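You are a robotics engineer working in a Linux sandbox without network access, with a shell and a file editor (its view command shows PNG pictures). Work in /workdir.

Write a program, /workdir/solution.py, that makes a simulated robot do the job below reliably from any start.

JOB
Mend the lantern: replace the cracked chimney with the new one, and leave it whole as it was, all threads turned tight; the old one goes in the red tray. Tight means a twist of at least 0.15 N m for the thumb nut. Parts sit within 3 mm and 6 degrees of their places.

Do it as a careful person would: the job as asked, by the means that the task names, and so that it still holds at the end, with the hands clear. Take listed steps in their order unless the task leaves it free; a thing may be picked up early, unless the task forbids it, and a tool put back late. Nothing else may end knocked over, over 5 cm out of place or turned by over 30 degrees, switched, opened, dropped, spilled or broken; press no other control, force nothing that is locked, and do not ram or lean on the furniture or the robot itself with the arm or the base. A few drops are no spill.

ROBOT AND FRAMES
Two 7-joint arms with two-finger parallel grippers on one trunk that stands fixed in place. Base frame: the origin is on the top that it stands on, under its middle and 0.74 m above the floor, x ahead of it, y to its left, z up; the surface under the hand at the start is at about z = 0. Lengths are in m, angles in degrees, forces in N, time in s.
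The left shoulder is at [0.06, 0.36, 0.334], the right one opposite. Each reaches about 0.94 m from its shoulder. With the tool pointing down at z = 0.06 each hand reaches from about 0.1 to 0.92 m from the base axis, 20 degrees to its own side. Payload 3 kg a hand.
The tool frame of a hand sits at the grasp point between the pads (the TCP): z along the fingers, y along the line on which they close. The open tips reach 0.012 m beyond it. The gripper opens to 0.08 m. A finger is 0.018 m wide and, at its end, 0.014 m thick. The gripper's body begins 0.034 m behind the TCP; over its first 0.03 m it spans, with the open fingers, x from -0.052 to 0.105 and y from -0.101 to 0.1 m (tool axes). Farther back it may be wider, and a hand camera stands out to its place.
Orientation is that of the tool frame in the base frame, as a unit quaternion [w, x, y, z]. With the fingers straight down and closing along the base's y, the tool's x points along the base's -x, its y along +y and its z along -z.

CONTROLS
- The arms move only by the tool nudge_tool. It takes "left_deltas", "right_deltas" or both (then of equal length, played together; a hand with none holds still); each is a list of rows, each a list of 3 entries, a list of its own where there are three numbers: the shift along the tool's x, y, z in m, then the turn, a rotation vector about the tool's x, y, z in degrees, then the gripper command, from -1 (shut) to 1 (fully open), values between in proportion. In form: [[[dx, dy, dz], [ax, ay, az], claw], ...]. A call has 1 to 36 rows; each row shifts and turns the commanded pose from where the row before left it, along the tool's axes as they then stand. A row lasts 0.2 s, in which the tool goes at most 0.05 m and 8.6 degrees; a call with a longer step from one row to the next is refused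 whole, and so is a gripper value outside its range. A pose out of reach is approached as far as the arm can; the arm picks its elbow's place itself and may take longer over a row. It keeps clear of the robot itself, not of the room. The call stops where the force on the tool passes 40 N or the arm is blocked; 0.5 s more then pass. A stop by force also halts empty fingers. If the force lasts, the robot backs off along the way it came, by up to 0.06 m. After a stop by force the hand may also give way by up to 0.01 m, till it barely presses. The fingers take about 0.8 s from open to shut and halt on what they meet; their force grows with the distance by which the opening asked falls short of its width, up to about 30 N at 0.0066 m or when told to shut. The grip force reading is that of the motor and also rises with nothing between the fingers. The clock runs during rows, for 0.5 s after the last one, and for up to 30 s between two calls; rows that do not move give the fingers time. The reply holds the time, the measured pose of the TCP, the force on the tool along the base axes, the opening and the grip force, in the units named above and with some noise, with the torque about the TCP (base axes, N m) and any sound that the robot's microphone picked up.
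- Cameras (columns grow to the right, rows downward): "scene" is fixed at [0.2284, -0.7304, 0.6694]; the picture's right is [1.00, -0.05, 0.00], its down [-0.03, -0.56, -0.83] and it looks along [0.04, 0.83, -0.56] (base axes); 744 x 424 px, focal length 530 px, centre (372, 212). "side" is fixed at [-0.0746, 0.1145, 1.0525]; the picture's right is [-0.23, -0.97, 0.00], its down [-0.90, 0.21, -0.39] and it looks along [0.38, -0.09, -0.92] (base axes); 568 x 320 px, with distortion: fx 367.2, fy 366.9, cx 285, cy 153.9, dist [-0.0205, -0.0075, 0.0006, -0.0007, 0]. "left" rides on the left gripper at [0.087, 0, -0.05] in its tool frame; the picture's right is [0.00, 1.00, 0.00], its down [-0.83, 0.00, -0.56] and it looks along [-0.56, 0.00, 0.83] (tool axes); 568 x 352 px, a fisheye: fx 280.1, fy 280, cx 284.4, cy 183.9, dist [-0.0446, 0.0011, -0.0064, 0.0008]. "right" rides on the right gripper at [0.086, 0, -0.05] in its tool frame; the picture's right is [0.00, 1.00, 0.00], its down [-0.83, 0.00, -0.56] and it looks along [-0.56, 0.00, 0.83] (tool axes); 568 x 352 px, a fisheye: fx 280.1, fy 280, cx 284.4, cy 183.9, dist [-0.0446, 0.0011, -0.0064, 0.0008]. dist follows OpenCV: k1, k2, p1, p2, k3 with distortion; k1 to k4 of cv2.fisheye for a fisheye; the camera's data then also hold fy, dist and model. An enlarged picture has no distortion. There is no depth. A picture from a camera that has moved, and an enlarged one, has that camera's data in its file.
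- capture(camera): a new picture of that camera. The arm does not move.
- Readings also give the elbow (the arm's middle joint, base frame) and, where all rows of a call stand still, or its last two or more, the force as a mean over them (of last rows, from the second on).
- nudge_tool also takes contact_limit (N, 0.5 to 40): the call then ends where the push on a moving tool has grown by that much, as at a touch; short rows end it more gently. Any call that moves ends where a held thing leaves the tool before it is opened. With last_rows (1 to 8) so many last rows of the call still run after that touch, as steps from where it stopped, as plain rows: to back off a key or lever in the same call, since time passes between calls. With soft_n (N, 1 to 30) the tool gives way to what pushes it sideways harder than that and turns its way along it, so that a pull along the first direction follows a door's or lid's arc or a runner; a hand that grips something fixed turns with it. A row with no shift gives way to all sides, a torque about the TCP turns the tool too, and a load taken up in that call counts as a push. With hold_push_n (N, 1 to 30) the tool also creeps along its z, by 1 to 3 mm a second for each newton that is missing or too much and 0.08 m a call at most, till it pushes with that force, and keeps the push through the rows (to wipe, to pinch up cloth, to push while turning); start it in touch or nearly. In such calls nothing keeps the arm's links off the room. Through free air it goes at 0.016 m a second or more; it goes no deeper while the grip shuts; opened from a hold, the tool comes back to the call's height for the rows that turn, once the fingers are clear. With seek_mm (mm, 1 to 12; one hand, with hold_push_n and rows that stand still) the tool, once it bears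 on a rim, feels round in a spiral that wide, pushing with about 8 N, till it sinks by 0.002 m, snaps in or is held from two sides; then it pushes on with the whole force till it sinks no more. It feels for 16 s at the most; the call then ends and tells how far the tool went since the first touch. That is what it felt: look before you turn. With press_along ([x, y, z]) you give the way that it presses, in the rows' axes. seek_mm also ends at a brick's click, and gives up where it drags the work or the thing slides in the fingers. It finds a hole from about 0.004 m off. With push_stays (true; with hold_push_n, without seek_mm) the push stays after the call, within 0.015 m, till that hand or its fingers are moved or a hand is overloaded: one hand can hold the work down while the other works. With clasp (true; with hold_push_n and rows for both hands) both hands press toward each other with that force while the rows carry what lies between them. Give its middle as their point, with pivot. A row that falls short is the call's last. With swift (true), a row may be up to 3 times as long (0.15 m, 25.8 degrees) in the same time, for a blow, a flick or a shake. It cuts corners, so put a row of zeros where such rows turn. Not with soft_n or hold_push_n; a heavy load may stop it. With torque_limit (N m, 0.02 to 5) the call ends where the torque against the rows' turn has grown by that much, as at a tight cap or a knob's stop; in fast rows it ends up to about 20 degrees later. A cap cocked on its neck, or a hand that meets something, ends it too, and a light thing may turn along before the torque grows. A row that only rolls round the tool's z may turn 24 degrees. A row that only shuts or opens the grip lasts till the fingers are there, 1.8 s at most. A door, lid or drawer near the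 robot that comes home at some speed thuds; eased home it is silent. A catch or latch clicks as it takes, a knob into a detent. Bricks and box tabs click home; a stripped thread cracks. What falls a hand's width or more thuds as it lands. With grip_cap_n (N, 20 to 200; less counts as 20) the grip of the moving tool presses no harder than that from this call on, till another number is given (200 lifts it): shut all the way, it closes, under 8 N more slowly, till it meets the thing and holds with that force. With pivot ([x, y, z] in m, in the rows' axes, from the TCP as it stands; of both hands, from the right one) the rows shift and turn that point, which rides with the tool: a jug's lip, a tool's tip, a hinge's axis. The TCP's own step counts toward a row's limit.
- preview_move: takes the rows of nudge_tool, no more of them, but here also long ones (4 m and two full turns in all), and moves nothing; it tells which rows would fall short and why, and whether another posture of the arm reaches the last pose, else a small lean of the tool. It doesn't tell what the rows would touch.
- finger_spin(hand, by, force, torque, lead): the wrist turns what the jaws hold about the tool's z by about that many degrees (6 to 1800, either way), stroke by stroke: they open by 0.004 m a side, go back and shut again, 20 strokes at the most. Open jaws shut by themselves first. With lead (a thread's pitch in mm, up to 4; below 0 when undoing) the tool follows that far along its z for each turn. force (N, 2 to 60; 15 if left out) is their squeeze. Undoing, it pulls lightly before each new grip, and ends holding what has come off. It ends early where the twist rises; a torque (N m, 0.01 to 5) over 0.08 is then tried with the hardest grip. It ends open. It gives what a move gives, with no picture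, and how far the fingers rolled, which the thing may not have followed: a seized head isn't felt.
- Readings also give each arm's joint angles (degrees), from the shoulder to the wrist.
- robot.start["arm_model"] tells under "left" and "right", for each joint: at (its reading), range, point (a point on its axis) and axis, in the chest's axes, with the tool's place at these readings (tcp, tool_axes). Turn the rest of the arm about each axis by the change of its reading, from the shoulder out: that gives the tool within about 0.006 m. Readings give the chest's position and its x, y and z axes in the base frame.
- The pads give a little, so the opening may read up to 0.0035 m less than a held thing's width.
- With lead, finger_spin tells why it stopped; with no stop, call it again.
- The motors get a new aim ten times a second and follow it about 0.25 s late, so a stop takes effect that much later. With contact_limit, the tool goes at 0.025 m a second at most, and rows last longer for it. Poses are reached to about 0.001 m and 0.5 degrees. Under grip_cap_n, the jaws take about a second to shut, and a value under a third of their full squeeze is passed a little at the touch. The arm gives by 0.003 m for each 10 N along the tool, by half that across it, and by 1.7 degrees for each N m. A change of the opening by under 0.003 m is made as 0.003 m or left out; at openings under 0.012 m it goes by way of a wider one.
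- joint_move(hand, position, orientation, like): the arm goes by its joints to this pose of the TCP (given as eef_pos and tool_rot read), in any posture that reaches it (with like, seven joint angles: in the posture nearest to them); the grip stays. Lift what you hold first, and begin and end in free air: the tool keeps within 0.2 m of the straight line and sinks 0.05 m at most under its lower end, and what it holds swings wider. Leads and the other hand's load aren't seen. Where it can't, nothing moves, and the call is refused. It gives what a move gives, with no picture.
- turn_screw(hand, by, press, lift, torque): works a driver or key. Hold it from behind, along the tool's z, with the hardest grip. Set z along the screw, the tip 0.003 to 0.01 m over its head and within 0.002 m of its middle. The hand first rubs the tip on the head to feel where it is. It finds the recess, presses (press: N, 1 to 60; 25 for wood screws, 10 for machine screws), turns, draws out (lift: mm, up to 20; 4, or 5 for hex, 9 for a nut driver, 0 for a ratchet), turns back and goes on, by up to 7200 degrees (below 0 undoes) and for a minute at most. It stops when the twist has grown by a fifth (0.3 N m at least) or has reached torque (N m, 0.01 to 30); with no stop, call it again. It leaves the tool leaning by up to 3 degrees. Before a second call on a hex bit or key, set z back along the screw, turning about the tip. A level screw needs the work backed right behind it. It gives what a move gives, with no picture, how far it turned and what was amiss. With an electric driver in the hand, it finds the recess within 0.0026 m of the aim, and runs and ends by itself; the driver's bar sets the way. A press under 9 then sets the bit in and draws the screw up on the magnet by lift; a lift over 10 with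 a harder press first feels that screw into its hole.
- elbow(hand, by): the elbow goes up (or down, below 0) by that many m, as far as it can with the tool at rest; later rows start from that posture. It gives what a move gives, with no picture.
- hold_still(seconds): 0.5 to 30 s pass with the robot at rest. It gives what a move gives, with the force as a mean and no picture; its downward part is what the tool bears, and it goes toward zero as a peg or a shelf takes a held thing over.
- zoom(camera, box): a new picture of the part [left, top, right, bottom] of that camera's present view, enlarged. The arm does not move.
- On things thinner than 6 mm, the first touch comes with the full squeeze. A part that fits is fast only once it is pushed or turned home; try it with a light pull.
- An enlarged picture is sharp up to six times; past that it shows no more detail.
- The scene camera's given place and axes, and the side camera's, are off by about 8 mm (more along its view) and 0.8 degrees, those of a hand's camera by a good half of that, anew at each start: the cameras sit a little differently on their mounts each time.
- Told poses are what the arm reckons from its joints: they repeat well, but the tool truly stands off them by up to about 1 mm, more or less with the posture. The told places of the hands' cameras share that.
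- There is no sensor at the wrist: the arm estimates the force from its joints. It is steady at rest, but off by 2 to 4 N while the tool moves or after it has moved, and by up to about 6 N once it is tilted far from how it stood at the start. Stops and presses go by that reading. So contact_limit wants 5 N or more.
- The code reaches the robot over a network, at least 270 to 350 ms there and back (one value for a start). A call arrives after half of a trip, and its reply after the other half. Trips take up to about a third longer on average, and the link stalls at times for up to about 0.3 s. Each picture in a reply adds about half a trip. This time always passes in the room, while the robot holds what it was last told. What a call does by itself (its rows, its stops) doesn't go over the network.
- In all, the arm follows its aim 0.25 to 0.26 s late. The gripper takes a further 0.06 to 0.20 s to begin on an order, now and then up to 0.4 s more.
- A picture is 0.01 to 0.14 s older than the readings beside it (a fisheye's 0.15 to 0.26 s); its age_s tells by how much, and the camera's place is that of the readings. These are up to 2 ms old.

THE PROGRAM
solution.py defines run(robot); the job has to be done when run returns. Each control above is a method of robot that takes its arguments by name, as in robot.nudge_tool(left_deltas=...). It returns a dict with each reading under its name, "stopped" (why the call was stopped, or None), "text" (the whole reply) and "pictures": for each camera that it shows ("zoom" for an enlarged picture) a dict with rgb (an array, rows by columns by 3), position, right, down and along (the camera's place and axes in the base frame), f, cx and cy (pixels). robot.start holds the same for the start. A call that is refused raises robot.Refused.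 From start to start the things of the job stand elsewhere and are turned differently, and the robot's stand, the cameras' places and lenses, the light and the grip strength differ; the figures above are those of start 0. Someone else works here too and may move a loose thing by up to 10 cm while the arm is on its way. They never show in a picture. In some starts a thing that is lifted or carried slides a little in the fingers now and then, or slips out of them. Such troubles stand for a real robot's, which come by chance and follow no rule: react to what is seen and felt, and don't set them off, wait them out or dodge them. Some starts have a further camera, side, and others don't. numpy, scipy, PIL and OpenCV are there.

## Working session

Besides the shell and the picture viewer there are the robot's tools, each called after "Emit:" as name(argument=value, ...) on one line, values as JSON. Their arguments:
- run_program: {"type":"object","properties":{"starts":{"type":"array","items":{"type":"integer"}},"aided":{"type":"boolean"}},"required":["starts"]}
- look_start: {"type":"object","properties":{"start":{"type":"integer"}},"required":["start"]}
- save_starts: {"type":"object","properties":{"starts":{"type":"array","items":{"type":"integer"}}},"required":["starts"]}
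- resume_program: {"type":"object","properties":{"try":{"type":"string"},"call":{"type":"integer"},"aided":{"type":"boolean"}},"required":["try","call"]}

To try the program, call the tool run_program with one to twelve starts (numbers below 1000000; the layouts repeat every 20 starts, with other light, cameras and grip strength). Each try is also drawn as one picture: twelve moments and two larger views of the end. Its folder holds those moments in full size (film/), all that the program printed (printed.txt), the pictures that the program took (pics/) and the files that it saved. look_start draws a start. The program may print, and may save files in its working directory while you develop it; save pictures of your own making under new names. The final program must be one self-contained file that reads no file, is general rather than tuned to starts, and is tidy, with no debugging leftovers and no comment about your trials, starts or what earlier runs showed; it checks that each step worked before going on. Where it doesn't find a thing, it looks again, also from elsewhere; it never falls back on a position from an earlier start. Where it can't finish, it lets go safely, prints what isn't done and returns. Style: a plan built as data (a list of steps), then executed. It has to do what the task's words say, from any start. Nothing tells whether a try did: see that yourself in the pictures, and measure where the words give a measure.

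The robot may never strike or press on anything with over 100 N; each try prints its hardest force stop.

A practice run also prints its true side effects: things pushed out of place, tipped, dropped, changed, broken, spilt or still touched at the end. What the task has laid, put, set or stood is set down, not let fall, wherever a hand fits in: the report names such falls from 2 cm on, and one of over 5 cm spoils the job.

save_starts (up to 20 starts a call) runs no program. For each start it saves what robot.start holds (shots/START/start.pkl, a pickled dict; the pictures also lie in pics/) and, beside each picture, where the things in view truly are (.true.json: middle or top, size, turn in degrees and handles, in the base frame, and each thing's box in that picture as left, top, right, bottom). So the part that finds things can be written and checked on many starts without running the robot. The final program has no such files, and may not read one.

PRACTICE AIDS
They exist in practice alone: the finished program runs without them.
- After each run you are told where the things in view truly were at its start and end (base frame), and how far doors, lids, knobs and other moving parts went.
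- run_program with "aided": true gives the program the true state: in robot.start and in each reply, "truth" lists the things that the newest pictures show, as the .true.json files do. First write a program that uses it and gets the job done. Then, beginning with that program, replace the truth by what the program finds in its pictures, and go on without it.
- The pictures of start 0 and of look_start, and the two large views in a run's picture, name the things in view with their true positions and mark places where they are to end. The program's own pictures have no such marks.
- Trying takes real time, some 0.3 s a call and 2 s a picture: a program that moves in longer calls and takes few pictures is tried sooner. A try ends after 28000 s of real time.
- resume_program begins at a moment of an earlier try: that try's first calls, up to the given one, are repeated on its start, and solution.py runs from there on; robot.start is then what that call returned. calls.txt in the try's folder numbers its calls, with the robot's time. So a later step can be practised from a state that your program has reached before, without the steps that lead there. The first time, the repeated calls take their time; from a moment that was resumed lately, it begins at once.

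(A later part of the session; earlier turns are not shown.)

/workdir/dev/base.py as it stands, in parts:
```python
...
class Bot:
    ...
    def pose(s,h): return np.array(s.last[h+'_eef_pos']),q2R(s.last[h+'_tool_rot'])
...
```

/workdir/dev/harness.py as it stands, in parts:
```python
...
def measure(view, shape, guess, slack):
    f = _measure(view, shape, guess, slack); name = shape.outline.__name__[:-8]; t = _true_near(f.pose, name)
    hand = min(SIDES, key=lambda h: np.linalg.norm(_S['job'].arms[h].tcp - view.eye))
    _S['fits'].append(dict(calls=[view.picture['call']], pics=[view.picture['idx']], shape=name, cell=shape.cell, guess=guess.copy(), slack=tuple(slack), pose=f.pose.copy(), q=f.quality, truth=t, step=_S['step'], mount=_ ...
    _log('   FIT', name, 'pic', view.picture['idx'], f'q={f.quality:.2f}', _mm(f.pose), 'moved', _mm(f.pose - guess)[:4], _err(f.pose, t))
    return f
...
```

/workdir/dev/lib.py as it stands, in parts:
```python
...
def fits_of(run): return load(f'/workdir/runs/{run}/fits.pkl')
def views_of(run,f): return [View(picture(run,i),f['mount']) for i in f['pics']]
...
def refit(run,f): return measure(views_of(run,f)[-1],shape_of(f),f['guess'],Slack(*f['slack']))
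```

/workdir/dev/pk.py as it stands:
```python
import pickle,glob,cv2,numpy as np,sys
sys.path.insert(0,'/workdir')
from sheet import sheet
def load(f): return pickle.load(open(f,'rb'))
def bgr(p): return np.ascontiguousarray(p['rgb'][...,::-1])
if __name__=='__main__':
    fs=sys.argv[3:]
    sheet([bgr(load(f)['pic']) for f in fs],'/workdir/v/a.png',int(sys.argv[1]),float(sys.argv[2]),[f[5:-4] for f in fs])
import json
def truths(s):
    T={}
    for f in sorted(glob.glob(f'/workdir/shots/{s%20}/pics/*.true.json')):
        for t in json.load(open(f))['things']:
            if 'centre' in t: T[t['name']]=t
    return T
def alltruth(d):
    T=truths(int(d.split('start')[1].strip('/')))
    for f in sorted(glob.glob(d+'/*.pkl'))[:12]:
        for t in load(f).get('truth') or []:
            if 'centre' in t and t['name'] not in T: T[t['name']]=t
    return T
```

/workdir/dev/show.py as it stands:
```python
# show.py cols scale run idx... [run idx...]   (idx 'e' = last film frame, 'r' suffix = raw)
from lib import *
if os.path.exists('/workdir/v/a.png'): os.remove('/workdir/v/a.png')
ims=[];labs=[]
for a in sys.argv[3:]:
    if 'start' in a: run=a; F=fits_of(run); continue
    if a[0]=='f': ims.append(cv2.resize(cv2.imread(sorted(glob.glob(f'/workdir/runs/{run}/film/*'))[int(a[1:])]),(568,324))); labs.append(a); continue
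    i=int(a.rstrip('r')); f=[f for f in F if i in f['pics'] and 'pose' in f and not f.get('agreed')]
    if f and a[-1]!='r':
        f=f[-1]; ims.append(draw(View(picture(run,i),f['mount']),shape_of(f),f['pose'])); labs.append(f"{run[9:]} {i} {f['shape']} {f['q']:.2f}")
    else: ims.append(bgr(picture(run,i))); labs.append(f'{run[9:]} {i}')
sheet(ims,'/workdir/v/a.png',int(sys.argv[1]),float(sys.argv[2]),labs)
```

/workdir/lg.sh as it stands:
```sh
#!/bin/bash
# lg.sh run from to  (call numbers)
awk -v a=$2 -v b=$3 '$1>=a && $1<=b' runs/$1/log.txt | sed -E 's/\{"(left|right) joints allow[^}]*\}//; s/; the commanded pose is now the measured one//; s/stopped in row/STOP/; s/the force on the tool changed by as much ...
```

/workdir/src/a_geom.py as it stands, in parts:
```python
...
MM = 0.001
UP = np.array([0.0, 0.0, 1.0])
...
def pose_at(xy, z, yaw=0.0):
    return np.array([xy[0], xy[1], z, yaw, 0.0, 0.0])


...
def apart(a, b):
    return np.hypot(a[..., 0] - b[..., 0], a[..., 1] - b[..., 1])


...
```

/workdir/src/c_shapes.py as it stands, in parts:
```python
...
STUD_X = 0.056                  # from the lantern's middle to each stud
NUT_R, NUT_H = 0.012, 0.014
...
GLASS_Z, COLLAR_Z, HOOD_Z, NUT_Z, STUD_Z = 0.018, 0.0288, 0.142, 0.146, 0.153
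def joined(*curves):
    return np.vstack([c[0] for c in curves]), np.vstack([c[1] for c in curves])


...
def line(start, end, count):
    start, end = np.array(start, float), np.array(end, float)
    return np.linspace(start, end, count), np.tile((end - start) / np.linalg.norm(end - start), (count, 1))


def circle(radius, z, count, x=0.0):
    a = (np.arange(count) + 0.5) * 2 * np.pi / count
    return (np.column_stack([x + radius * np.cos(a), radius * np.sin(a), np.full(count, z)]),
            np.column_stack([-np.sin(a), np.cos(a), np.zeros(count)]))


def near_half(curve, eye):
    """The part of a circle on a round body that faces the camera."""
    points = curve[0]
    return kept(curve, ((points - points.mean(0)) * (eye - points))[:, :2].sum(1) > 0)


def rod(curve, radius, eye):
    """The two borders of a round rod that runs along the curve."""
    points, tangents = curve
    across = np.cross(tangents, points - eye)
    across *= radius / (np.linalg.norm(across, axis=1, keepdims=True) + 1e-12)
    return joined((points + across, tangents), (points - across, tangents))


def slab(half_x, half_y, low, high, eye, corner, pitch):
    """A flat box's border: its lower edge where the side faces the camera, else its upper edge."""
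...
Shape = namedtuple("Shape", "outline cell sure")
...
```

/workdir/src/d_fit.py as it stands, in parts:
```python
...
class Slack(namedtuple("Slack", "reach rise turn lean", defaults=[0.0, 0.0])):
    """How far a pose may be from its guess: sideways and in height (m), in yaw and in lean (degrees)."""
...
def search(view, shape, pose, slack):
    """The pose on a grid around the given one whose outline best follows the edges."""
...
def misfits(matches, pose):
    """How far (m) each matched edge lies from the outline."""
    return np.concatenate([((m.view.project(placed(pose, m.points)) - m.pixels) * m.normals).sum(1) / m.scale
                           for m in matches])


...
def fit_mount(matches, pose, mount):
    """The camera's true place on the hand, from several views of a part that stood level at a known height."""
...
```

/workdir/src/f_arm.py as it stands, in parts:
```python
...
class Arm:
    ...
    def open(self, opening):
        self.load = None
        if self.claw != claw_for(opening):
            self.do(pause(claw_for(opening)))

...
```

View /workdir/v/a.png

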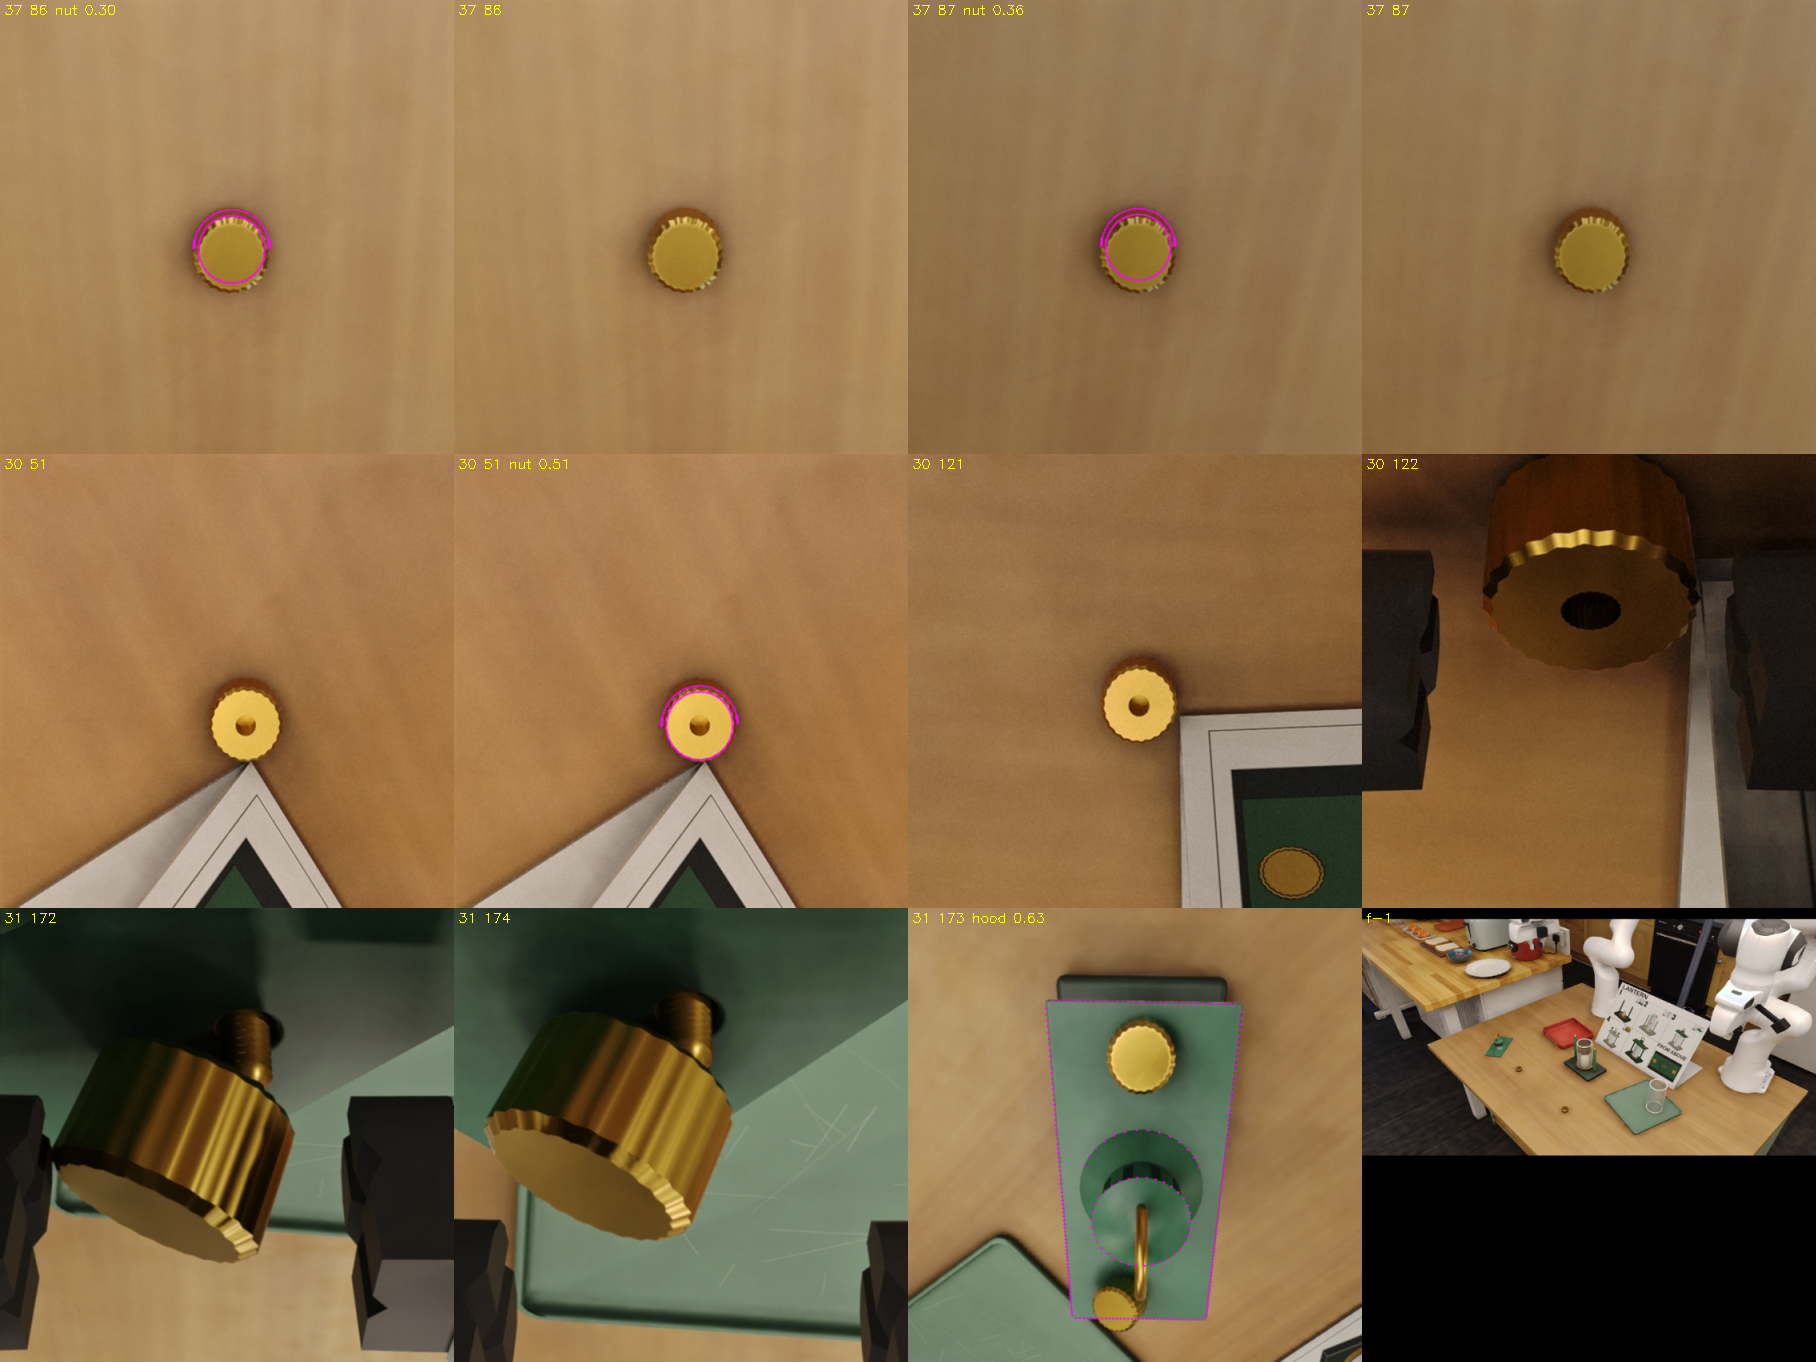

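```bash
cd /workdir && grep -B4 -A1 "pair of studs is not" runs/022_start31/log.txt | cut -c1-190 | sed 's/, /,/g'; grep "FIT studs" runs/022_start31/log.txt | cut -c1-170;  grep "FIT foot" runs/022_start31/log.txt | cut -c1-170| sed 's/, /,/g'; awk '$1>=19 && $1<=50' runs/022_start38/log.txt | grep "FIT\|TROUB" | cut -c1-170| sed 's/, /,/g'; awk '$1>=100 && $1<=108' runs/022_start31/log.txt | cut -c1-170| sed 's/, /,/g'
```

```text
 323  727.6 nudge l 5   [438.6,529.7,90.6] y59.2 j7=78.9 F [-0.4,-0.3,-1.6] Tz 0.01 gap 0.004 32.6  {"left joints allow a turn about the tool's z of": [290.0,-70.0]} 
 324  731.3 nudge l 14   [438.7,529.2,356.3] y59.3 j7=67.5 F [-0.3,-1.1,-1.2] Tz -0.01 gap 0.004 32.7  {"left joints allow a turn about the tool's z of": [300.0,-60.0]} 
 325  737.5 nudge l 26   [302.8,38.4,354.2] y-42.5 j7=29.2 F [0.9,-0.7,-2.5] Tz -0.1 gap 0.004 32.7  {"left joints allow a turn about the tool's z of": [270.0,-100.0]} 
 326  737.5    FIT studs pic 122 q=0.15 [253.4,-10.0,147.8,139.2,0.0,0.0] moved [1.6,5.7,1.8,2.0] err [2.4,6.0,1.8] 2 tilt 0.0
 326  737.5 TROUBLE the pair of studs is not seen where it should be
 326  737.5    SPOT left 50 [480.0,450.0,0.0] 57
 326  737.5    FIT studs pic 122 q=0.15 [253.4, -10.0, 147.8, 139.2, 0.0, 0.0] moved [1.6, 5.7, 1.8, 2.0] err [2.4, 6.0, 1.8] 2 tilt 0.0
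 350  799.5    FIT studs pic 128 q=0.96 [251.2, -15.2, 147.6, 137.0, 0.0, 0.0] moved [-1.3, 1.4, 1.6, -0.3] err [0.2, 0.8, 1.6] 0 tilt 0.0
 352  802.6    FIT studs pic 129 q=0.96 [251.2, -15.5, 147.7, 137.4, 0.0, 0.0] moved [-1.3, 1.1, 1.7, 0.0] err [0.2, 0.5, 1.7] 0 tilt 0.0
 251  564.5    FIT foot pic 99 q=0.30 [252.1,-14.2,-1.2,136.3,0.0,0.0] moved [0.4,1.8,-1.2,-1.0] err [1.1,1.8,-1.2] -1 tilt 0.0
 255  569.7    FIT foot pic 101 q=0.45 [251.7,-14.0,-4.9,136.1,0.0,0.0] moved [-0.0,-0.5,-4.9,-3.9] err [0.7,2.0,-4.9] -1 tilt 0.0
 279  624.3    FIT foot pic 107 q=0.63 [251.3,-16.4,-0.7,137.2,0.0,0.0] moved [-0.4,-2.5,-0.7,1.1] err [0.3,-0.4,-0.7] 0 tilt 0.0
 291  651.6    FIT foot pic 110 q=0.66 [251.6,-15.7,-0.2,137.2,0.0,0.0] moved [0.3,0.7,-0.2,0.1] err [0.6,0.3,-0.2] 0 tilt 0.0
 300  669.2    FIT foot pic 113 q=0.66 [251.5,-15.6,0.1,137.2,0.0,0.0] moved [-0.0,0.1,0.1,-0.0] err [0.5,0.4,0.1] 0 tilt 0.0
 302  672.3    FIT foot pic 114 q=0.47 [251.9,-15.9,-0.4,137.2,0.0,0.0] moved [0.4,-0.4,-0.5,-0.1] err [0.9,0.1,-0.4] 0 tilt 0.0
 311  698.1    FIT foot pic 117 q=0.48 [251.8,-15.7,-0.3,137.3,0.0,0.0] moved [-0.1,0.2,-0.3,0.1] err [0.8,0.3,-0.3] 0 tilt 0.0
 338  768.2    FIT foot pic 125 q=0.52 [252.5,-16.6,-0.2,137.3,0.0,0.0] moved [0.6,-0.9,-0.2,0.1] err [1.5,-0.6,-0.2] 0 tilt 0.0
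  19   33.9    FIT hood pic 10 q=0.80 [442.0,-94.8,142.2,88.5,0.2,-0.4] moved [-0.1,0.5,0.2,-0.1] err [0.0,0.2,0.2] -0 tilt 0.0
  24   43.8    FIT hood pic 11 q=0.65 [442.6,-97.8,145.7,88.5,0.0,0.0] moved [0.5,-2.5,3.7,-0.1] err [0.6,-2.8,3.7] -0 tilt 0.0
  26   45.7    FIT hood pic 12 q=0.75 [441.9,-97.7,145.9,88.6,0.4,-0.1] moved [-0.7,0.1,0.2,0.1] err [-0.1,-2.7,3.9] -0 tilt 0.0
  28   49.5    FIT hood pic 13 q=0.78 [442.7,-95.0,141.4,88.5,-0.1,-0.5] moved [1.0,1.6,-0.6,-0.1] err [0.7,0.0,-0.6] -1 tilt 0.0
  30   52.3    FIT hood pic 14 q=0.86 [441.9,-94.6,140.9,88.7,-0.3,0.0] moved [0.5,0.6,-1.1,0.1] err [-0.1,0.4,-1.1] -0 tilt 0.0
  32   57.1    FIT hood pic 15 q=0.82 [441.3,-96.0,141.9,88.8,-0.1,0.1] moved [-0.1,-0.8,-0.1,0.0] err [-0.7,-1.0,-0.1] -0 tilt 0.0
  34   59.8    FIT hood pic 16 q=0.82 [441.3,-95.9,142.6,88.3,-0.2,0.4] moved [0.0,-0.5,0.5,-0.1] err [-0.7,-0.9,0.6] -1 tilt 0.0
  34   59.8 TROUBLE the views of the lantern do not agree
  37   63.7    FIT hood pic 17 q=0.67 [442.6,-97.8,145.6,88.4,0.0,0.0] moved [-0.0,-0.1,-0.1,-0.1] err [0.6,-2.8,3.6] -1 tilt 0.0
  39   65.6    FIT hood pic 18 q=0.77 [442.3,-98.0,145.6,88.5,0.4,-0.1] moved [-0.3,-0.1,0.0,0.1] err [0.3,-3.0,3.6] -0 tilt 0.0
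  41   69.4    FIT hood pic 19 q=0.78 [442.8,-95.1,141.7,88.4,-0.1,-0.5] moved [0.9,1.7,-0.3,-0.1] err [0.8,-0.1,-0.3] -1 tilt 0.0
  43   72.0    FIT hood pic 20 q=0.86 [441.6,-95.0,141.2,88.7,-0.3,0.0] moved [-0.0,0.5,-0.8,0.2] err [-0.4,0.0,-0.8] -0 tilt 0.0
  45   76.8    FIT hood pic 21 q=0.81 [441.3,-96.1,142.2,88.5,0.1,0.3] moved [-0.3,-0.6,0.2,0.1] err [-0.7,-1.1,0.2] -0 tilt 0.0
  47   79.4    FIT hood pic 22 q=0.79 [441.2,-95.7,142.3,88.4,0.0,0.3] moved [-0.2,-0.0,0.2,0.1] err [-0.8,-0.7,0.3] -1 tilt 0.0
  50   83.4    FIT hood pic 23 q=0.79 [441.3,-95.3,142.0,88.2,0.0,0.0] moved [-0.2,0.4,-0.0,-0.1] err [-0.7,-0.3,-0.0] -1 tilt 0.0
 100  214.2    FIT nut pic 45 q=0.95 [212.3,23.5,151.6,0.0,0.0,0.0] moved [-0.2,-0.5,-0.8,0.0] err [1.3,1.5,-0.4] 43 tilt 0.0
 101  216.7 nudge r 4   [211.9,24.0,167.1] y90.4 j7=-26.7 F [-0.1,0.3,0.1] Tz -0.02 gap 0.0316 0.2  {"right joints allow a turn about the tool's z of": [150.0,-180.0
 102  216.7    FIT nut pic 46 q=0.93 [212.4,22.9,152.2,0.0,0.0,0.0] moved [-0.0,-1.0,-0.2,0.0] err [1.4,0.9,0.2] 43 tilt 0.0
 102  216.7    AGREED [212.5,23.5,151.8,0.0,0.0,0.0] err [1.5,1.5,-0.2] 43 tilt 0.0
 103  218.4 nudge r 1 d[0.4,-0.3,-0.2]  [212.9,23.1,167.2] y90.6 j7=-27.2 F [-0.8,-0.4,0.0] Tz -0.08 gap 0.0316 0.2  {"right joints allow a turn about the tool's z 
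 104  219.9 nudge r 1 d[0.0,0.0,0.0] {'grip_cap_n': 200} [212.1,23.7,166.9] y90.6 j7=-27.2 F [-2.7,1.0,0.4] Tz -0.1 gap 0.0226 32.9  {"right joints allow a turn abo
 105  222.6 nudge r 9   [212.7,23.2,191.9] y90.6 j7=-29.1 F [-0.7,0.8,-0.5] Tz -0.2 gap 0.0 26.3 stopped in row 9 (right hand): the held thing left the tool; the comm
 105  222.6 TROUBLE the right arm was stopped: stopped in row 9 (right hand): the held thing left the tool; the commanded pose is now the measured one
 106  224.3 nudge r 1 d[0.0,0.0,0.0]  [212.7,23.3,191.8] y90.6 j7=-29.1 F [-0.6,0.8,-0.5] Tz -0.2 gap 0.0121 0.1  {"right joints allow a turn about the tool's z of"
 107  225.7 nudge r 3   [212.0,23.1,301.9] y90.6 j7=-32.3 F [-0.9,-0.7,-1.2] Tz -0.13 gap 0.0121 0.2  {"right joints allow a turn about the tool's z of": [180.0,-190
 108  227.0 nudge r 1 d[0.0,0.0,0.0]  [212.0,23.2,302.1] y90.6 j7=-32.0 F [-1.5,-1.0,-0.5] Tz -0.28 gap 0.0319 0.0  {"right joints allow a turn about the tool's z o
```

```bash
cd /workdir && python3 dev/show.py 4 0.8 022_start31 122 122r 128 129 99 101 ; ./lg.sh 022_start31 345 352 150
```

```text
 345 787.4 l 1 d[-0.4,0.4,0.6] [479.0,450.6,65.7] y-122.6 j7=-82.3 F [0.5,-0.2,-0.9] Tz 0.01 gap 0.0239 0.1 
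 346 788.8 l 1 d[0.0] cap200 [479.0,450.7,65.5] y-122.6 j7=-82.3 F [-0.2,-0.1,-0.7] Tz 0.0 gap 0.004 32.8 
 347 790.9 l 6 [479.0,450.6,90.6] y-122.6 j7=-83.0 F [0.1,-0.9,-1.8] Tz -0.09 gap 0.004 32.9 
 348 794.0 l 11 [479.7,451.0,301.9] y-122.6 j7=-87.8 F [-0.3,-1.8,-1.0] Tz -0.18 gap 0.004 32.8 
 349 799.5 l 23 [303.7,37.7,303.1] y-42.7 j7=30.8 F [0.9,-1.3,-2.4] Tz -0.07 gap 0.004 33.0 
 350 799.5 FIT studs pic 128 q=0.96 [251.2,-15.2,147.6,137.0] moved [-1.3,1.4,1.6,-0.3] err [0.2,0.8,1.6] 0 tilt 0.0
 351 802.6 l 8 [202.6,-72.2,302.9] y-42.8 j7=40.1 F [0.4,-0.4,-2.4] Tz -0.12 gap 0.004 33.0 
 352 802.6 FIT studs pic 129 q=0.96 [251.2,-15.5,147.7,137.4] moved [-1.3,1.1,1.7,0.0] err [0.2,0.5,1.7] 0 tilt 0.0
 352 802.6 AGREED [251.2,-15.5,147.3,137.2] err [0.2,0.5,1.3] 0 tilt 0.0
```

View /workdir/v/a.png

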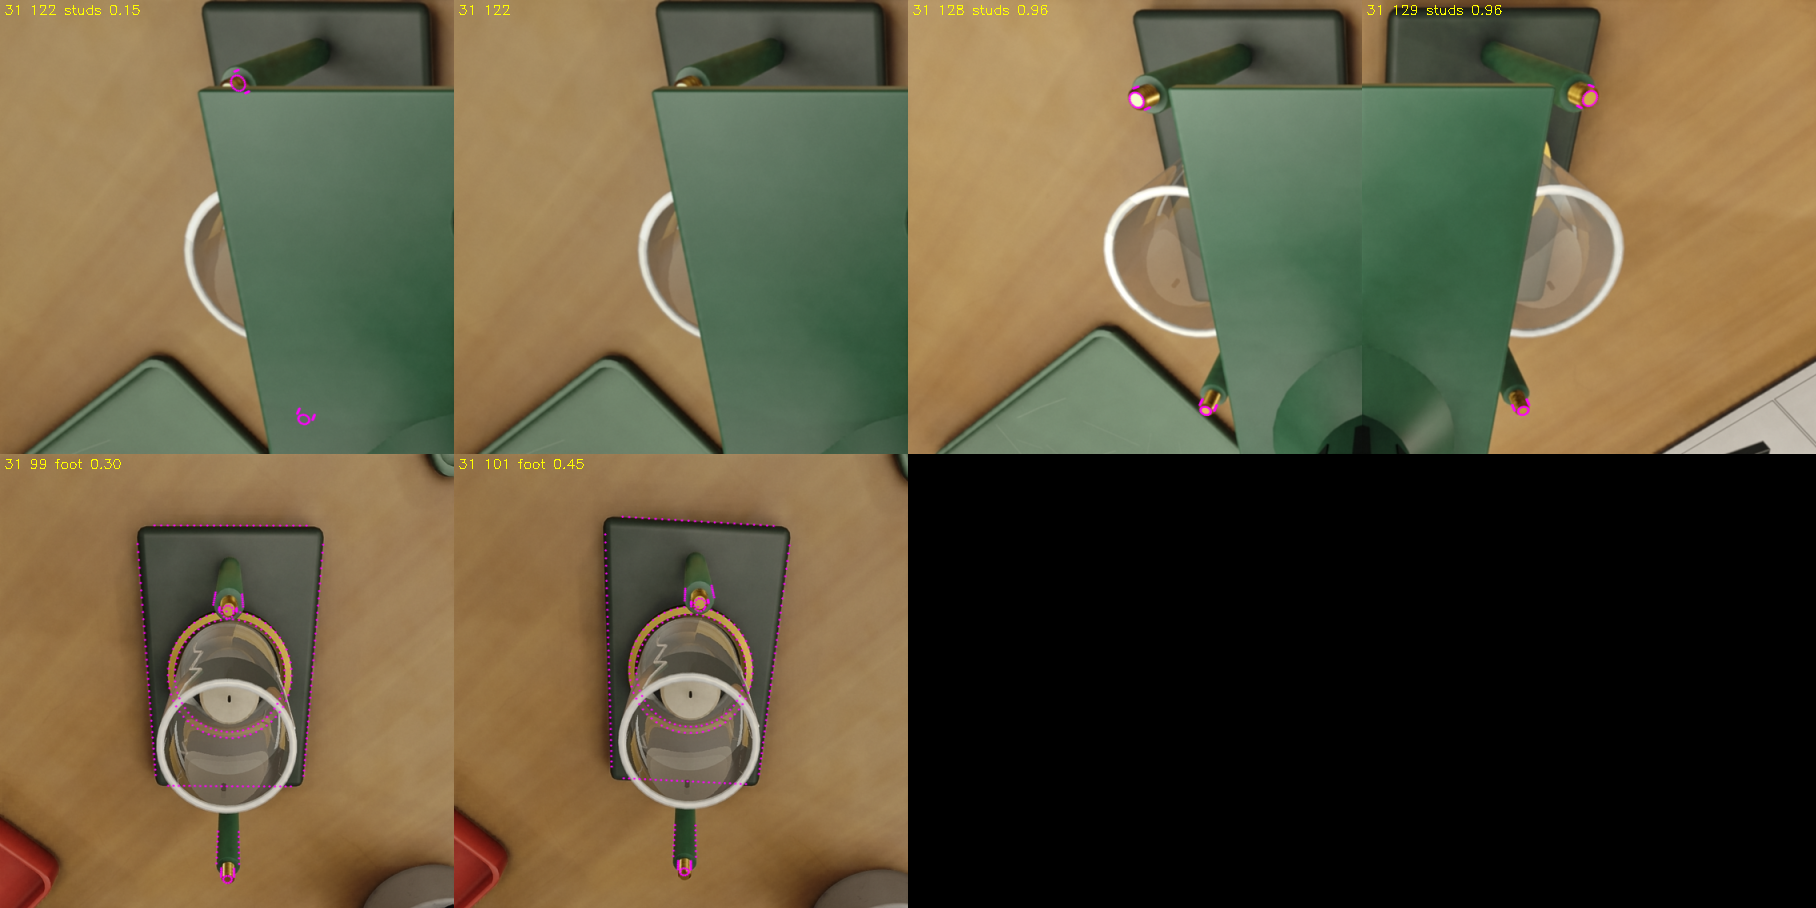

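```bash
cd /workdir && python3 - <<'EOF'
import re,glob,numpy as np
rows=[]
for f in glob.glob('runs/0[12]*/log.txt'):
    for l in open(f):
        m=re.search(r'nudge ([lr]) .*?\[([-\d.]+), ([-\d.]+), ([-\d.]+)\] y',l)
        if m:
            s=1 if m[1]=='l' else -1; x,y,z=map(float,m.groups()[1:]); r=np.hypot(x-60,y-360*s)
            if r<300 and z<200: rows.append((f[5:16],m[1],round(r),round(z),'OUT '+l.split('row ')[2][:70] if 'out of reach' in l else ''))
seen=set()
for r in sorted(rows,key=lambda r:(r[2],r[3])):
    k=(r[0],r[1],r[2]//6,bool(r[4]))
    if k not in seen: seen.add(k); print(*r)
EOF
cd dev; cat > t18.py <<'EOF'
from lib import *
from multiprocessing import Pool
J=[]
for d in sorted(glob.glob('/workdir/runs/022*')):
    run=os.path.basename(d)
    for i,f in enumerate(fits_of(run)):
        if f['shape']=='nut' and not f.get('agreed') and f['truth'] is not None and ('centre_on' not in f['by'] or i%25==0): J.append((run,f))
def variant(name):
    def outline(eye):
        rim=circle(NUT_R,NUT_H-1.2*MM,96); sides=rod(line(3*MM*UP,12*MM*UP,12),NUT_R+0.15*MM,eye)
        steep=eye[2]>1.3*np.hypot(*eye[:2])
        if name=='old' or not steep: return joined(circle(0.01051,NUT_H,96),near_half(rim,eye),sides)
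        base=near_half(circle(NUT_R,1*MM,96),eye)
        if name=='a': return joined(circle(0.01051,NUT_H,96),rim,base,sides)
        if name=='b': return joined(circle(0.0106,NUT_H,96),circle(0.0119,NUT_H-1.2*MM,96),near_half(circle(0.0118,0.5*MM,96),eye))
        if name=='c': return joined(circle(0.0106,NUT_H,96),near_half(circle(0.0119,NUT_H-1.2*MM,96),-eye),near_half(circle(0.0118,0.5*MM,96),eye))
    return outline
def one(j):
    run,f=j; v=views_of(run,f)[-1]; out=[]
    for n in ('old','a','b','c'):
        g=measure(v,Shape(variant(n),0.7*MM,0),f['guess'],Slack(*f['slack'])); out.append([g.quality,apart(g.pose,f['truth'])*1000,(g.pose[2]-f['truth'][2])*1000])
    near=apart(f['guess'],f['truth'])<0.014
    return ('far' if v.eye[2]-f['guess'][2]>0.2 else 'near',('up' if f['truth'][4]<5 else 'down' if f['truth'][4]>170 else 'lean') if near else 'false'),out
with Pool(8) as p: R=p.map(one,J)
for k in sorted(set(r[0] for r in R)):
    A=np.array([r[1] for r in R if r[0]==k]); print(k,len(A))
    for i,n in enumerate(('old','a','b','c')):
        print('   ',n,'q',np.percentile(A[:,i,0],[0,10,50,90,100]).round(2),*(('exy',np.percentile(A[:,i,1],[50,100]).round(1),'ez',np.percentile(A[:,i,2],[0,50,100]).round(1)) if k[1]!='false' else ()))
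        if k[0]=='near': break
EOF
nproc; time OMP_NUM_THREADS=1 python3 t18.py
```

```text
020_start27 r 271 115 
020_start27 l 272 170 
020_start20 r 296 139 
2
('far', 'down') 14
    old q [0.48 0.48 0.51 0.56 0.67] exy [0.6 1.1] ez [5.  7.  9.1]
    a q [0.46 0.47 0.5  0.55 0.61] exy [2.7 3.4] ez [-7.  -4.8 -3.1]
    b q [0.65 0.66 0.71 0.74 0.78] exy [1.2 1.6] ez [0.2 0.7 2. ]
    c q [0.64 0.66 0.71 0.73 0.79] exy [0.6 1. ] ez [2.2 3.1 4.4]
('far', 'false') 54
    old q [0.   0.03 0.16 0.28 0.38]
    a q [0.   0.02 0.15 0.21 0.25]
    b q [0.   0.01 0.15 0.21 0.24]
    c q [0.   0.01 0.15 0.23 0.27]
('far', 'up') 66
    old q [0.3  0.4  0.84 0.95 0.96] exy [2.5 7.8] ez [-16.4  -1.8  25.1]
    a q [0.77 0.85 0.88 0.95 0.97] exy [2.1 4.2] ez [-6.1 -4.8 -1.6]
    b q [0.38 0.84 0.88 0.95 0.96] exy [1.8 4. ] ez [-4.9 -3.6  9.9]
    c q [0.78 0.84 0.88 0.97 0.99] exy [2.1 4.2] ez [-6.2 -4.7 -0.8]
('near', 'down') 2
    old q [0.22 0.23 0.26 0.29 0.29] exy [2.5 4.1] ez [6.2 7.7 9.1]
('near', 'false') 1
    old q [0.02 0.02 0.02 0.02 0.02]
('near', 'lean') 4
    old q [0.2  0.2  0.21 0.22 0.22] exy [15.1 15.3] ez [5.9 8.  8.1]
('near', 'up') 181
    old q [0.08 0.81 0.91 0.96 1.  ] exy [0.9 7.3] ez [-0.9  0.3  8. ]
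real	0m51.847s
user	1m30.903s
sys	0m10.236s
```

```bash
cd /workdir && python3 - <<'EOF'
import sys; sys.path.insert(0,'dev')
from lib import *
for d in sorted(glob.glob('/workdir/runs/022*')):
    run=os.path.basename(d); F=[f for f in fits_of(run) if 'pose' in f and f['step'].startswith(('start the','screw the'))]
    for i,f in enumerate(F):
        if f['shape']=='stud' and f.get('agreed'):
            s=f['truth']; out=[]
            for g in F[i+1:i+14]:
                if g['shape']!='nut': break
                if 'sight_load' in g['by'] or g.get('agreed') or g['q']<0.5:
                    t=g['truth']; out.append(f"{'L' if 'load' in g['by'] else 'C'}({apart(t,s)*1000:.0f},{t[2]*1000:.0f}|{g['pose'][2]*1000:.1f} t{t[4]:.0f} y{t[3]:.0f})")
            print(run[-2:],' '.join(out[:6]))
EOF
grep -h -A12 "AGREED.*146\.[0-9], 0.0, 0.0, 0.0" /dev/null; for s in 32 33 34 35 37 39; do awk '/===== start the/{on=1} /===== screw/{on=0} on' runs/022_start$s/log.txt | grep "contact_limit': 5" | sed -E 's/.*(\[[^]]*\] y[^ ]*) .*F (\[[^]]*\]).*(stopped in row [0-9]+).*/\1 \2 \3/' | tr '\n' ';'; echo; done
```

```text
31 L(2,173|172.4 t1 y-133) L(0,152|151.7 t0 y-133) C(0,152|151.4 t0 y136) C(0,151|151.0 t0 y-44) C(0,151|150.5 t0 y136)
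31 L(3,172|173.5 t1 y46) L(2,152|152.9 t0 y46) L(2,157|157.6 t1 y46) L(0,153|153.7 t1 y46) C(8,145|149.3 t25 y-48)
32 L(1,174|173.8 t0 y162) L(0,152|152.1 t0 y161) C(0,152|152.1 t0 y71) C(0,151|151.7 t0 y-110) C(0,151|151.2 t0 y70)
32 L(3,174|174.5 t0 y145) L(1,152|152.6 t0 y145) C(1,152|152.0 t0 y54) C(1,151|151.3 t0 y-127) C(1,151|151.2 t0 y53)
33 L(4,174|175.2 t0 y-135) L(0,152|152.4 t0 y-136) C(0,152|152.1 t0 y134) C(0,151|151.6 t0 y-48) C(1,151|150.9 t0 y131)
33 L(1,176|176.3 t1 y-117) L(1,152|152.0 t0 y-117) C(1,152|152.0 t0 y152) C(1,151|151.3 t0 y-28) C(2,151|151.0 t0 y152)
34 L(2,176|175.4 t0 y-137) L(1,152|151.8 t0 y-137) C(1,152|151.7 t0 y133) C(1,151|151.4 t0 y-48) C(1,151|150.9 t0 y131)
34 L(3,174|174.1 t1 y-50) L(2,152|152.7 t0 y-64) C(1,152|151.9 t0 y-153) C(1,151|151.2 t0 y26) C(1,151|150.9 t0 y-154)
35 L(1,175|174.9 t0 y-32) L(1,152|151.9 t0 y-32) C(1,152|152.2 t0 y-122) C(1,151|151.6 t0 y57) C(1,151|150.8 t0 y-124)
35 L(2,175|175.6 t0 y-30) L(1,152|152.3 t0 y-31) C(1,152|152.2 t0 y-121) C(1,151|151.8 t0 y59) C(1,151|151.2 t0 y-122)
37 L(3,175|174.9 t0 y21) L(0,152|151.9 t0 y21) C(0,152|151.3 t0 y-69) C(0,151|150.9 t0 y111) C(0,151|150.4 t0 y-70)
39 L(0,175|176.1 t0 y-163) L(0,152|152.4 t0 y-159) C(2,152|152.1 t0 y110) C(2,151|151.8 t0 y-70) C(2,151|151.1 t0 y109)
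39 L(1,173|173.5 t1 y32) L(1,152|152.3 t0 y31) L(1,157|157.0 t1 y31) L(1,152|151.7 t0 y31) C(1,152|152.1 t0 y-59) C(2,151|151.3 t0 y120)
[523.0, -56.8, 167.5] y115.3 [0.5, 1.5, 1.5] stopped in row 4;[483.4, -159.4, 167.8] y-66.5 [-1.3, 0.2, 1.6] stopped in row 5;
[404.6, 147.1, 167.8] y-161.0 [-1.4, 0.0, 1.0] stopped in row 4;[502.5, 97.6, 167.6] y16.8 [-1.5, -0.5, 2.3] stopped in row 4;
[407.9, 142.0, 166.7] y-167.4 [0.5, -0.5, -0.3] stopped in row 3;[502.6, 81.9, 167.2] y11.5 [1.8, 0.2, 1.2] stopped in row 3;
[537.7, 18.3, 166.5] y102.1 [-0.5, -0.4, 1.0] stopped in row 3;[477.6, -74.3, 167.5] y-76.0 [1.2, -0.7, 1.5] stopped in row 3;
[558.9, 62.8, 169.0] y156.3 [-0.1, 2.2, 1.8] stopped in row 4;
[480.2, -67.5, 167.5] y165.4 [0.1, 0.5, 2.1] stopped in row 2;[534.3, -163.7, 167.5] y-15.7 [-0.6, 0.3, -2.3] stopped in row 3;[534.7, -163.3, 167.6] y-15.7 [0.3, -1.4, -1.5] stopped in row 4;
```

```bash
cd /workdir && cat > solution.py <<'EOF'
def run(robot):
    O=-0.2
    def n(rows,**k):
        r=robot.nudge_tool(left_deltas=rows,**k); return r
    T=lambda r:r['left_wrist_torque'][2]
    row=lambda a,c:[[0,0,0],[0,0,a],c]
    print('open small',[T(n([row(3,O)])) for _ in range(8)]); r=n([row(-12,O)]*2); print('back',T(r))
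    print('shut',T(n([row(0,-1)],grip_cap_n=200)))
    print('held 2deg',[T(n([row(2,-1)])) for _ in range(30)])
    print('rest',[T(n([row(0,-1)]*2)) for _ in range(4)],'open',T(n([row(0,O)])),T(n([row(0,O)]*3)))
    n([row(-20,O)]*3)
    for step,cnt in ((18,4),(18,4),(6,10),(6,10),(1,20),(1,20)):
        a=T(n([row(0,-1)])); b=T(n([row(step,-1)]*cnt)); c=T(n([row(0,O)])); print(step,cnt,'shut',a,'held',b,'open',c,'diff',round(b-c,2)); n([row(-step*cnt/4,O)]*4)
    for lim in (0.15,0.15,0.2,0.2,0.25,0.25,0.3,0.3,0.4):
        out=[]
        for claw in (O,-1):
            r=n([row(0,claw)]); j=r['left_joint angles'][6]; a=T(r); r=n([row(2,claw)]*25,torque_limit=lim); d=j-r['left_joint angles'][6]; b=T(r); c=T(n([row(0,O)]))
            out.append((round(d,1),bool(r['stopped']),a,b,c)); n([row(round(-abs(d)/3,1),O)]*3)
        print(lim,out)
EOF
```

```text
(no output)
```

Emit:
resume_program(try="022_start32", call=525, aided=true)

```text
start 32: the program ran to its end; ended at 1350 s after 143 calls; force stops 0; side effects: none; picture: runs/023_start32/film.png
truly, at the start (base frame, m): lantern foot middle [0.505, -0.111, 0.077], turned 71.0 degrees; new chimney middle [0.411, 0.19, 0.067], turned 97.0 degrees; lantern hood middle [0.505, -0.111, 0.179], turned 71.0 degrees; thumb nut middle [0.487, -0.164, 0.153], turned 71.0 degrees; thumb nut middle [0.524, -0.058, 0.153], turned 71.0 degrees; cracked chimney middle [0.505, -0.111, 0.08], turned 71.0 degrees; red tray top [0.378, -0.378, 0.005], turned 105.0 degrees; spares tray middle [0.445, 0.164, 0.006], turned 97.0 degrees; red tray middle [0.378, -0.378, 0.015], turned 105.0 degrees
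truly, at the end (base frame, m): lantern foot middle [0.503, -0.109, 0.077], turned 68.0 degrees; new chimney middle [0.503, -0.11, 0.08], turned 56.0 degrees; lantern hood middle [0.503, -0.109, 0.179], turned 68.0 degrees; thumb nut middle [0.482, -0.161, 0.153], turned 128.0 degrees; thumb nut middle [0.525, -0.057, 0.154], turned 68.0 degrees; cracked chimney middle [0.379, -0.378, 0.067], turned 7.0 degrees; red tray top [0.378, -0.378, 0.005], turned 105.0 degrees; red tray middle [0.378, -0.378, 0.015], turned 105.0 degrees; lantern leaflet middle [0.176, -0.039, 0.133], turned 88.0 degrees; spares tray middle [0.445, 0.164, 0.006], turned 97.0 degrees
open small [-0.09, -0.04, -0.15, -0.05, -0.17, -0.07, -0.11, 0.03]
back -0.15
shut -0.06
held 2deg [0.32, 0.23, 0.27, 0.12, 0.2, 0.16, 0.14, 0.19, 0.1, 0.07, -0.1, -0.22, -0.13, 0.01, 0.11, 0.15, 0.15, 0.14, 0.14, 0.1, 0.15, 0.02, -0.02, -0.06, -0.06, -0.05, -0.07, -0.07, 0.02, 0.11]
rest [0.07, -0.03, -0.03, -0.02] open -0.13 -0.12
18 4 shut -0.03 held 0.03 open -0.08 diff 0.11
18 4 shut -0.08 held 0.03 open -0.2 diff 0.23
6 10 shut -0.12 held 0.16 open -0.04 diff 0.2
6 10 shut -0.11 held -0.06 open -0.21 diff 0.15
1 20 shut -0.18 held -0.07 open -0.15 diff 0.08
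1 20 shut -0.13 held -0.01 open -0.06 diff 0.05
0.15 [(45.9, False, 0.01, -0.14, -0.14), (0.1, True, -0.03, -0.1, -0.1)]
0.15 [(45.8, False, -0.1, -0.03, -0.03), (0.7, True, -0.09, -0.24, -0.2)]
0.2 [(45.9, False, -0.16, -0.15, -0.16), (0.9, True, -0.07, -0.25, -0.08)]
0.2 [(46.0, False, -0.09, -0.14, -0.14), (14.1, True, -0.09, -0.19, -0.13)]
0.25 [(45.8, False, -0.2, -0.15, -0.16), (8.2, True, -0.16, -0.38, -0.17)]
0.25 [(45.6, False, 0.01, -0.04, -0.05), (3.8, True, -0.22, -0.29, -0.12)]
0.3 [(46.1, False, -0.05, -0.18, -0.18), (1.6, True, -0.15, -0.3, -0.2)]
0.3 [(45.6, False, -0.13, -0.16, -0.15), (0.4, True, -0.14, -0.12, -0.16)]
0.4 [(46.0, False, -0.14, -0.13, -0.13), (22.7, True, -0.18, -0.08, -0.02)]
```

```bash
cd /workdir && grep -i -m2 "torque" runs/023_start32/calls.txt | cut -c1-330; tail -3 runs/023_start32/calls.txt | cut -c1-300; cd dev; cat > t19.py <<'EOF'
from lib import *
from multiprocessing import Pool
J=[];C=[]
for d in sorted(glob.glob('/workdir/runs/022*')):
    run=os.path.basename(d); F=fits_of(run)
    J+=[(run,f) for f in F if f['shape']=='foot' and f['truth'] is not None][:4]
    cal=[f for f in F if f.get('by','').startswith('calibrate')]
    C+=[(run,cal[i:i+5]) for i in range(0,len(cal),5)]
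def make(hx,hy,lo,hi):
    def outline(eye):
        curves = [slab(hx, hy, lo, hi, eye, 8 * MM, 4 * MM), circle(0.0361, COLLAR_Z, 60), circle(0.0321, COLLAR_Z, 60)]
        for x in (-STUD_X, STUD_X):
            curves += [circle(0.002, STUD_Z, 12, x), rod(line([x, 0, 0.144], [x, 0, 0.151], 7), 0.003, eye), rod(line([x, 0, 0.11], [x, 0, 0.14], 7), 0.0054, eye)]
        return joined(*curves)
    return outline
V=[(0.075,0.0497,0.002,0.016),(0.075,0.0497,0.002,0.014),(0.0745,0.0493,0.002,0.014),(0.075,0.05,0.003,0.013),(0.0745,0.0495,0.003,0.013),(0.074,0.049,0.002,0.015)]
def one(j):
    run,f=j; v=views_of(run,f)[-1]; out=[]
    for p in V:
        g=measure(v,Shape(make(*p),2*MM,0),f['guess'],Slack(*f['slack'])); out.append([g.quality,apart(g.pose,f['truth'])*1000,(g.pose[2]-f['truth'][2])*1000])
    return out
def cal(j):
    run,fs=j; ms=[refit(run,f).match for f in fs]; pose,mount=fit_mount(ms,pose_at(fs[-1]['pose'],HOOD_Z,fs[-1]['pose'][3]),fs[-1]['mount'])
    return max(np.median(abs(misfits([m],pose))) for m in ms)*1000
with Pool(2) as p: A=np.array(p.map(one,J)); print(np.round(sorted(p.map(cal,C)),2))
for i,p in enumerate(V): print(p,'q',np.percentile(A[:,i,0],[0,10,50,100]).round(2),'exy',np.percentile(A[:,i,1],[50,100]).round(1),'ez',np.percentile(A[:,i,2],[0,50,100]).round(1))
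EOF
time OMP_NUM_THREADS=1 python3 t19.py
```

```text
666 1346.3 s nudge_tool
667 1348.0 s nudge_tool
668 1349.5 s nudge_tool
[0.13 0.14 0.14 0.15 0.15 0.16 0.16 0.16 0.16 0.17 0.17 0.17 0.19 0.19 0.19 0.2  0.2  0.2  0.24 0.24 0.25 0.26 0.3  0.3  0.38]
(0.075, 0.0497, 0.002, 0.016) q [0.3  0.47 0.66 0.85] exy [1.1 2.1] ez [-4.9 -0.8 -0.2]
(0.075, 0.0497, 0.002, 0.014) q [0.34 0.42 0.53 0.76] exy [0.9 2.3] ez [-0.3  0.4  1.3]
(0.0745, 0.0493, 0.002, 0.014) q [0.38 0.49 0.56 0.73] exy [1.  2.1] ez [0.1 0.8 2. ]
(0.075, 0.05, 0.003, 0.013) q [0.33 0.37 0.53 0.79] exy [1.  2.3] ez [-1.4 -0.2  0.4]
(0.0745, 0.0495, 0.003, 0.013) q [0.39 0.48 0.58 0.76] exy [0.9 2.1] ez [-0.2  0.6  2.7]
(0.074, 0.049, 0.002, 0.015) q [0.37 0.46 0.57 0.75] exy [1.1 2.1] ez [-0.1  1.3  3.6]
real	0m15.389s
user	0m26.181s
sys	0m1.595s
```

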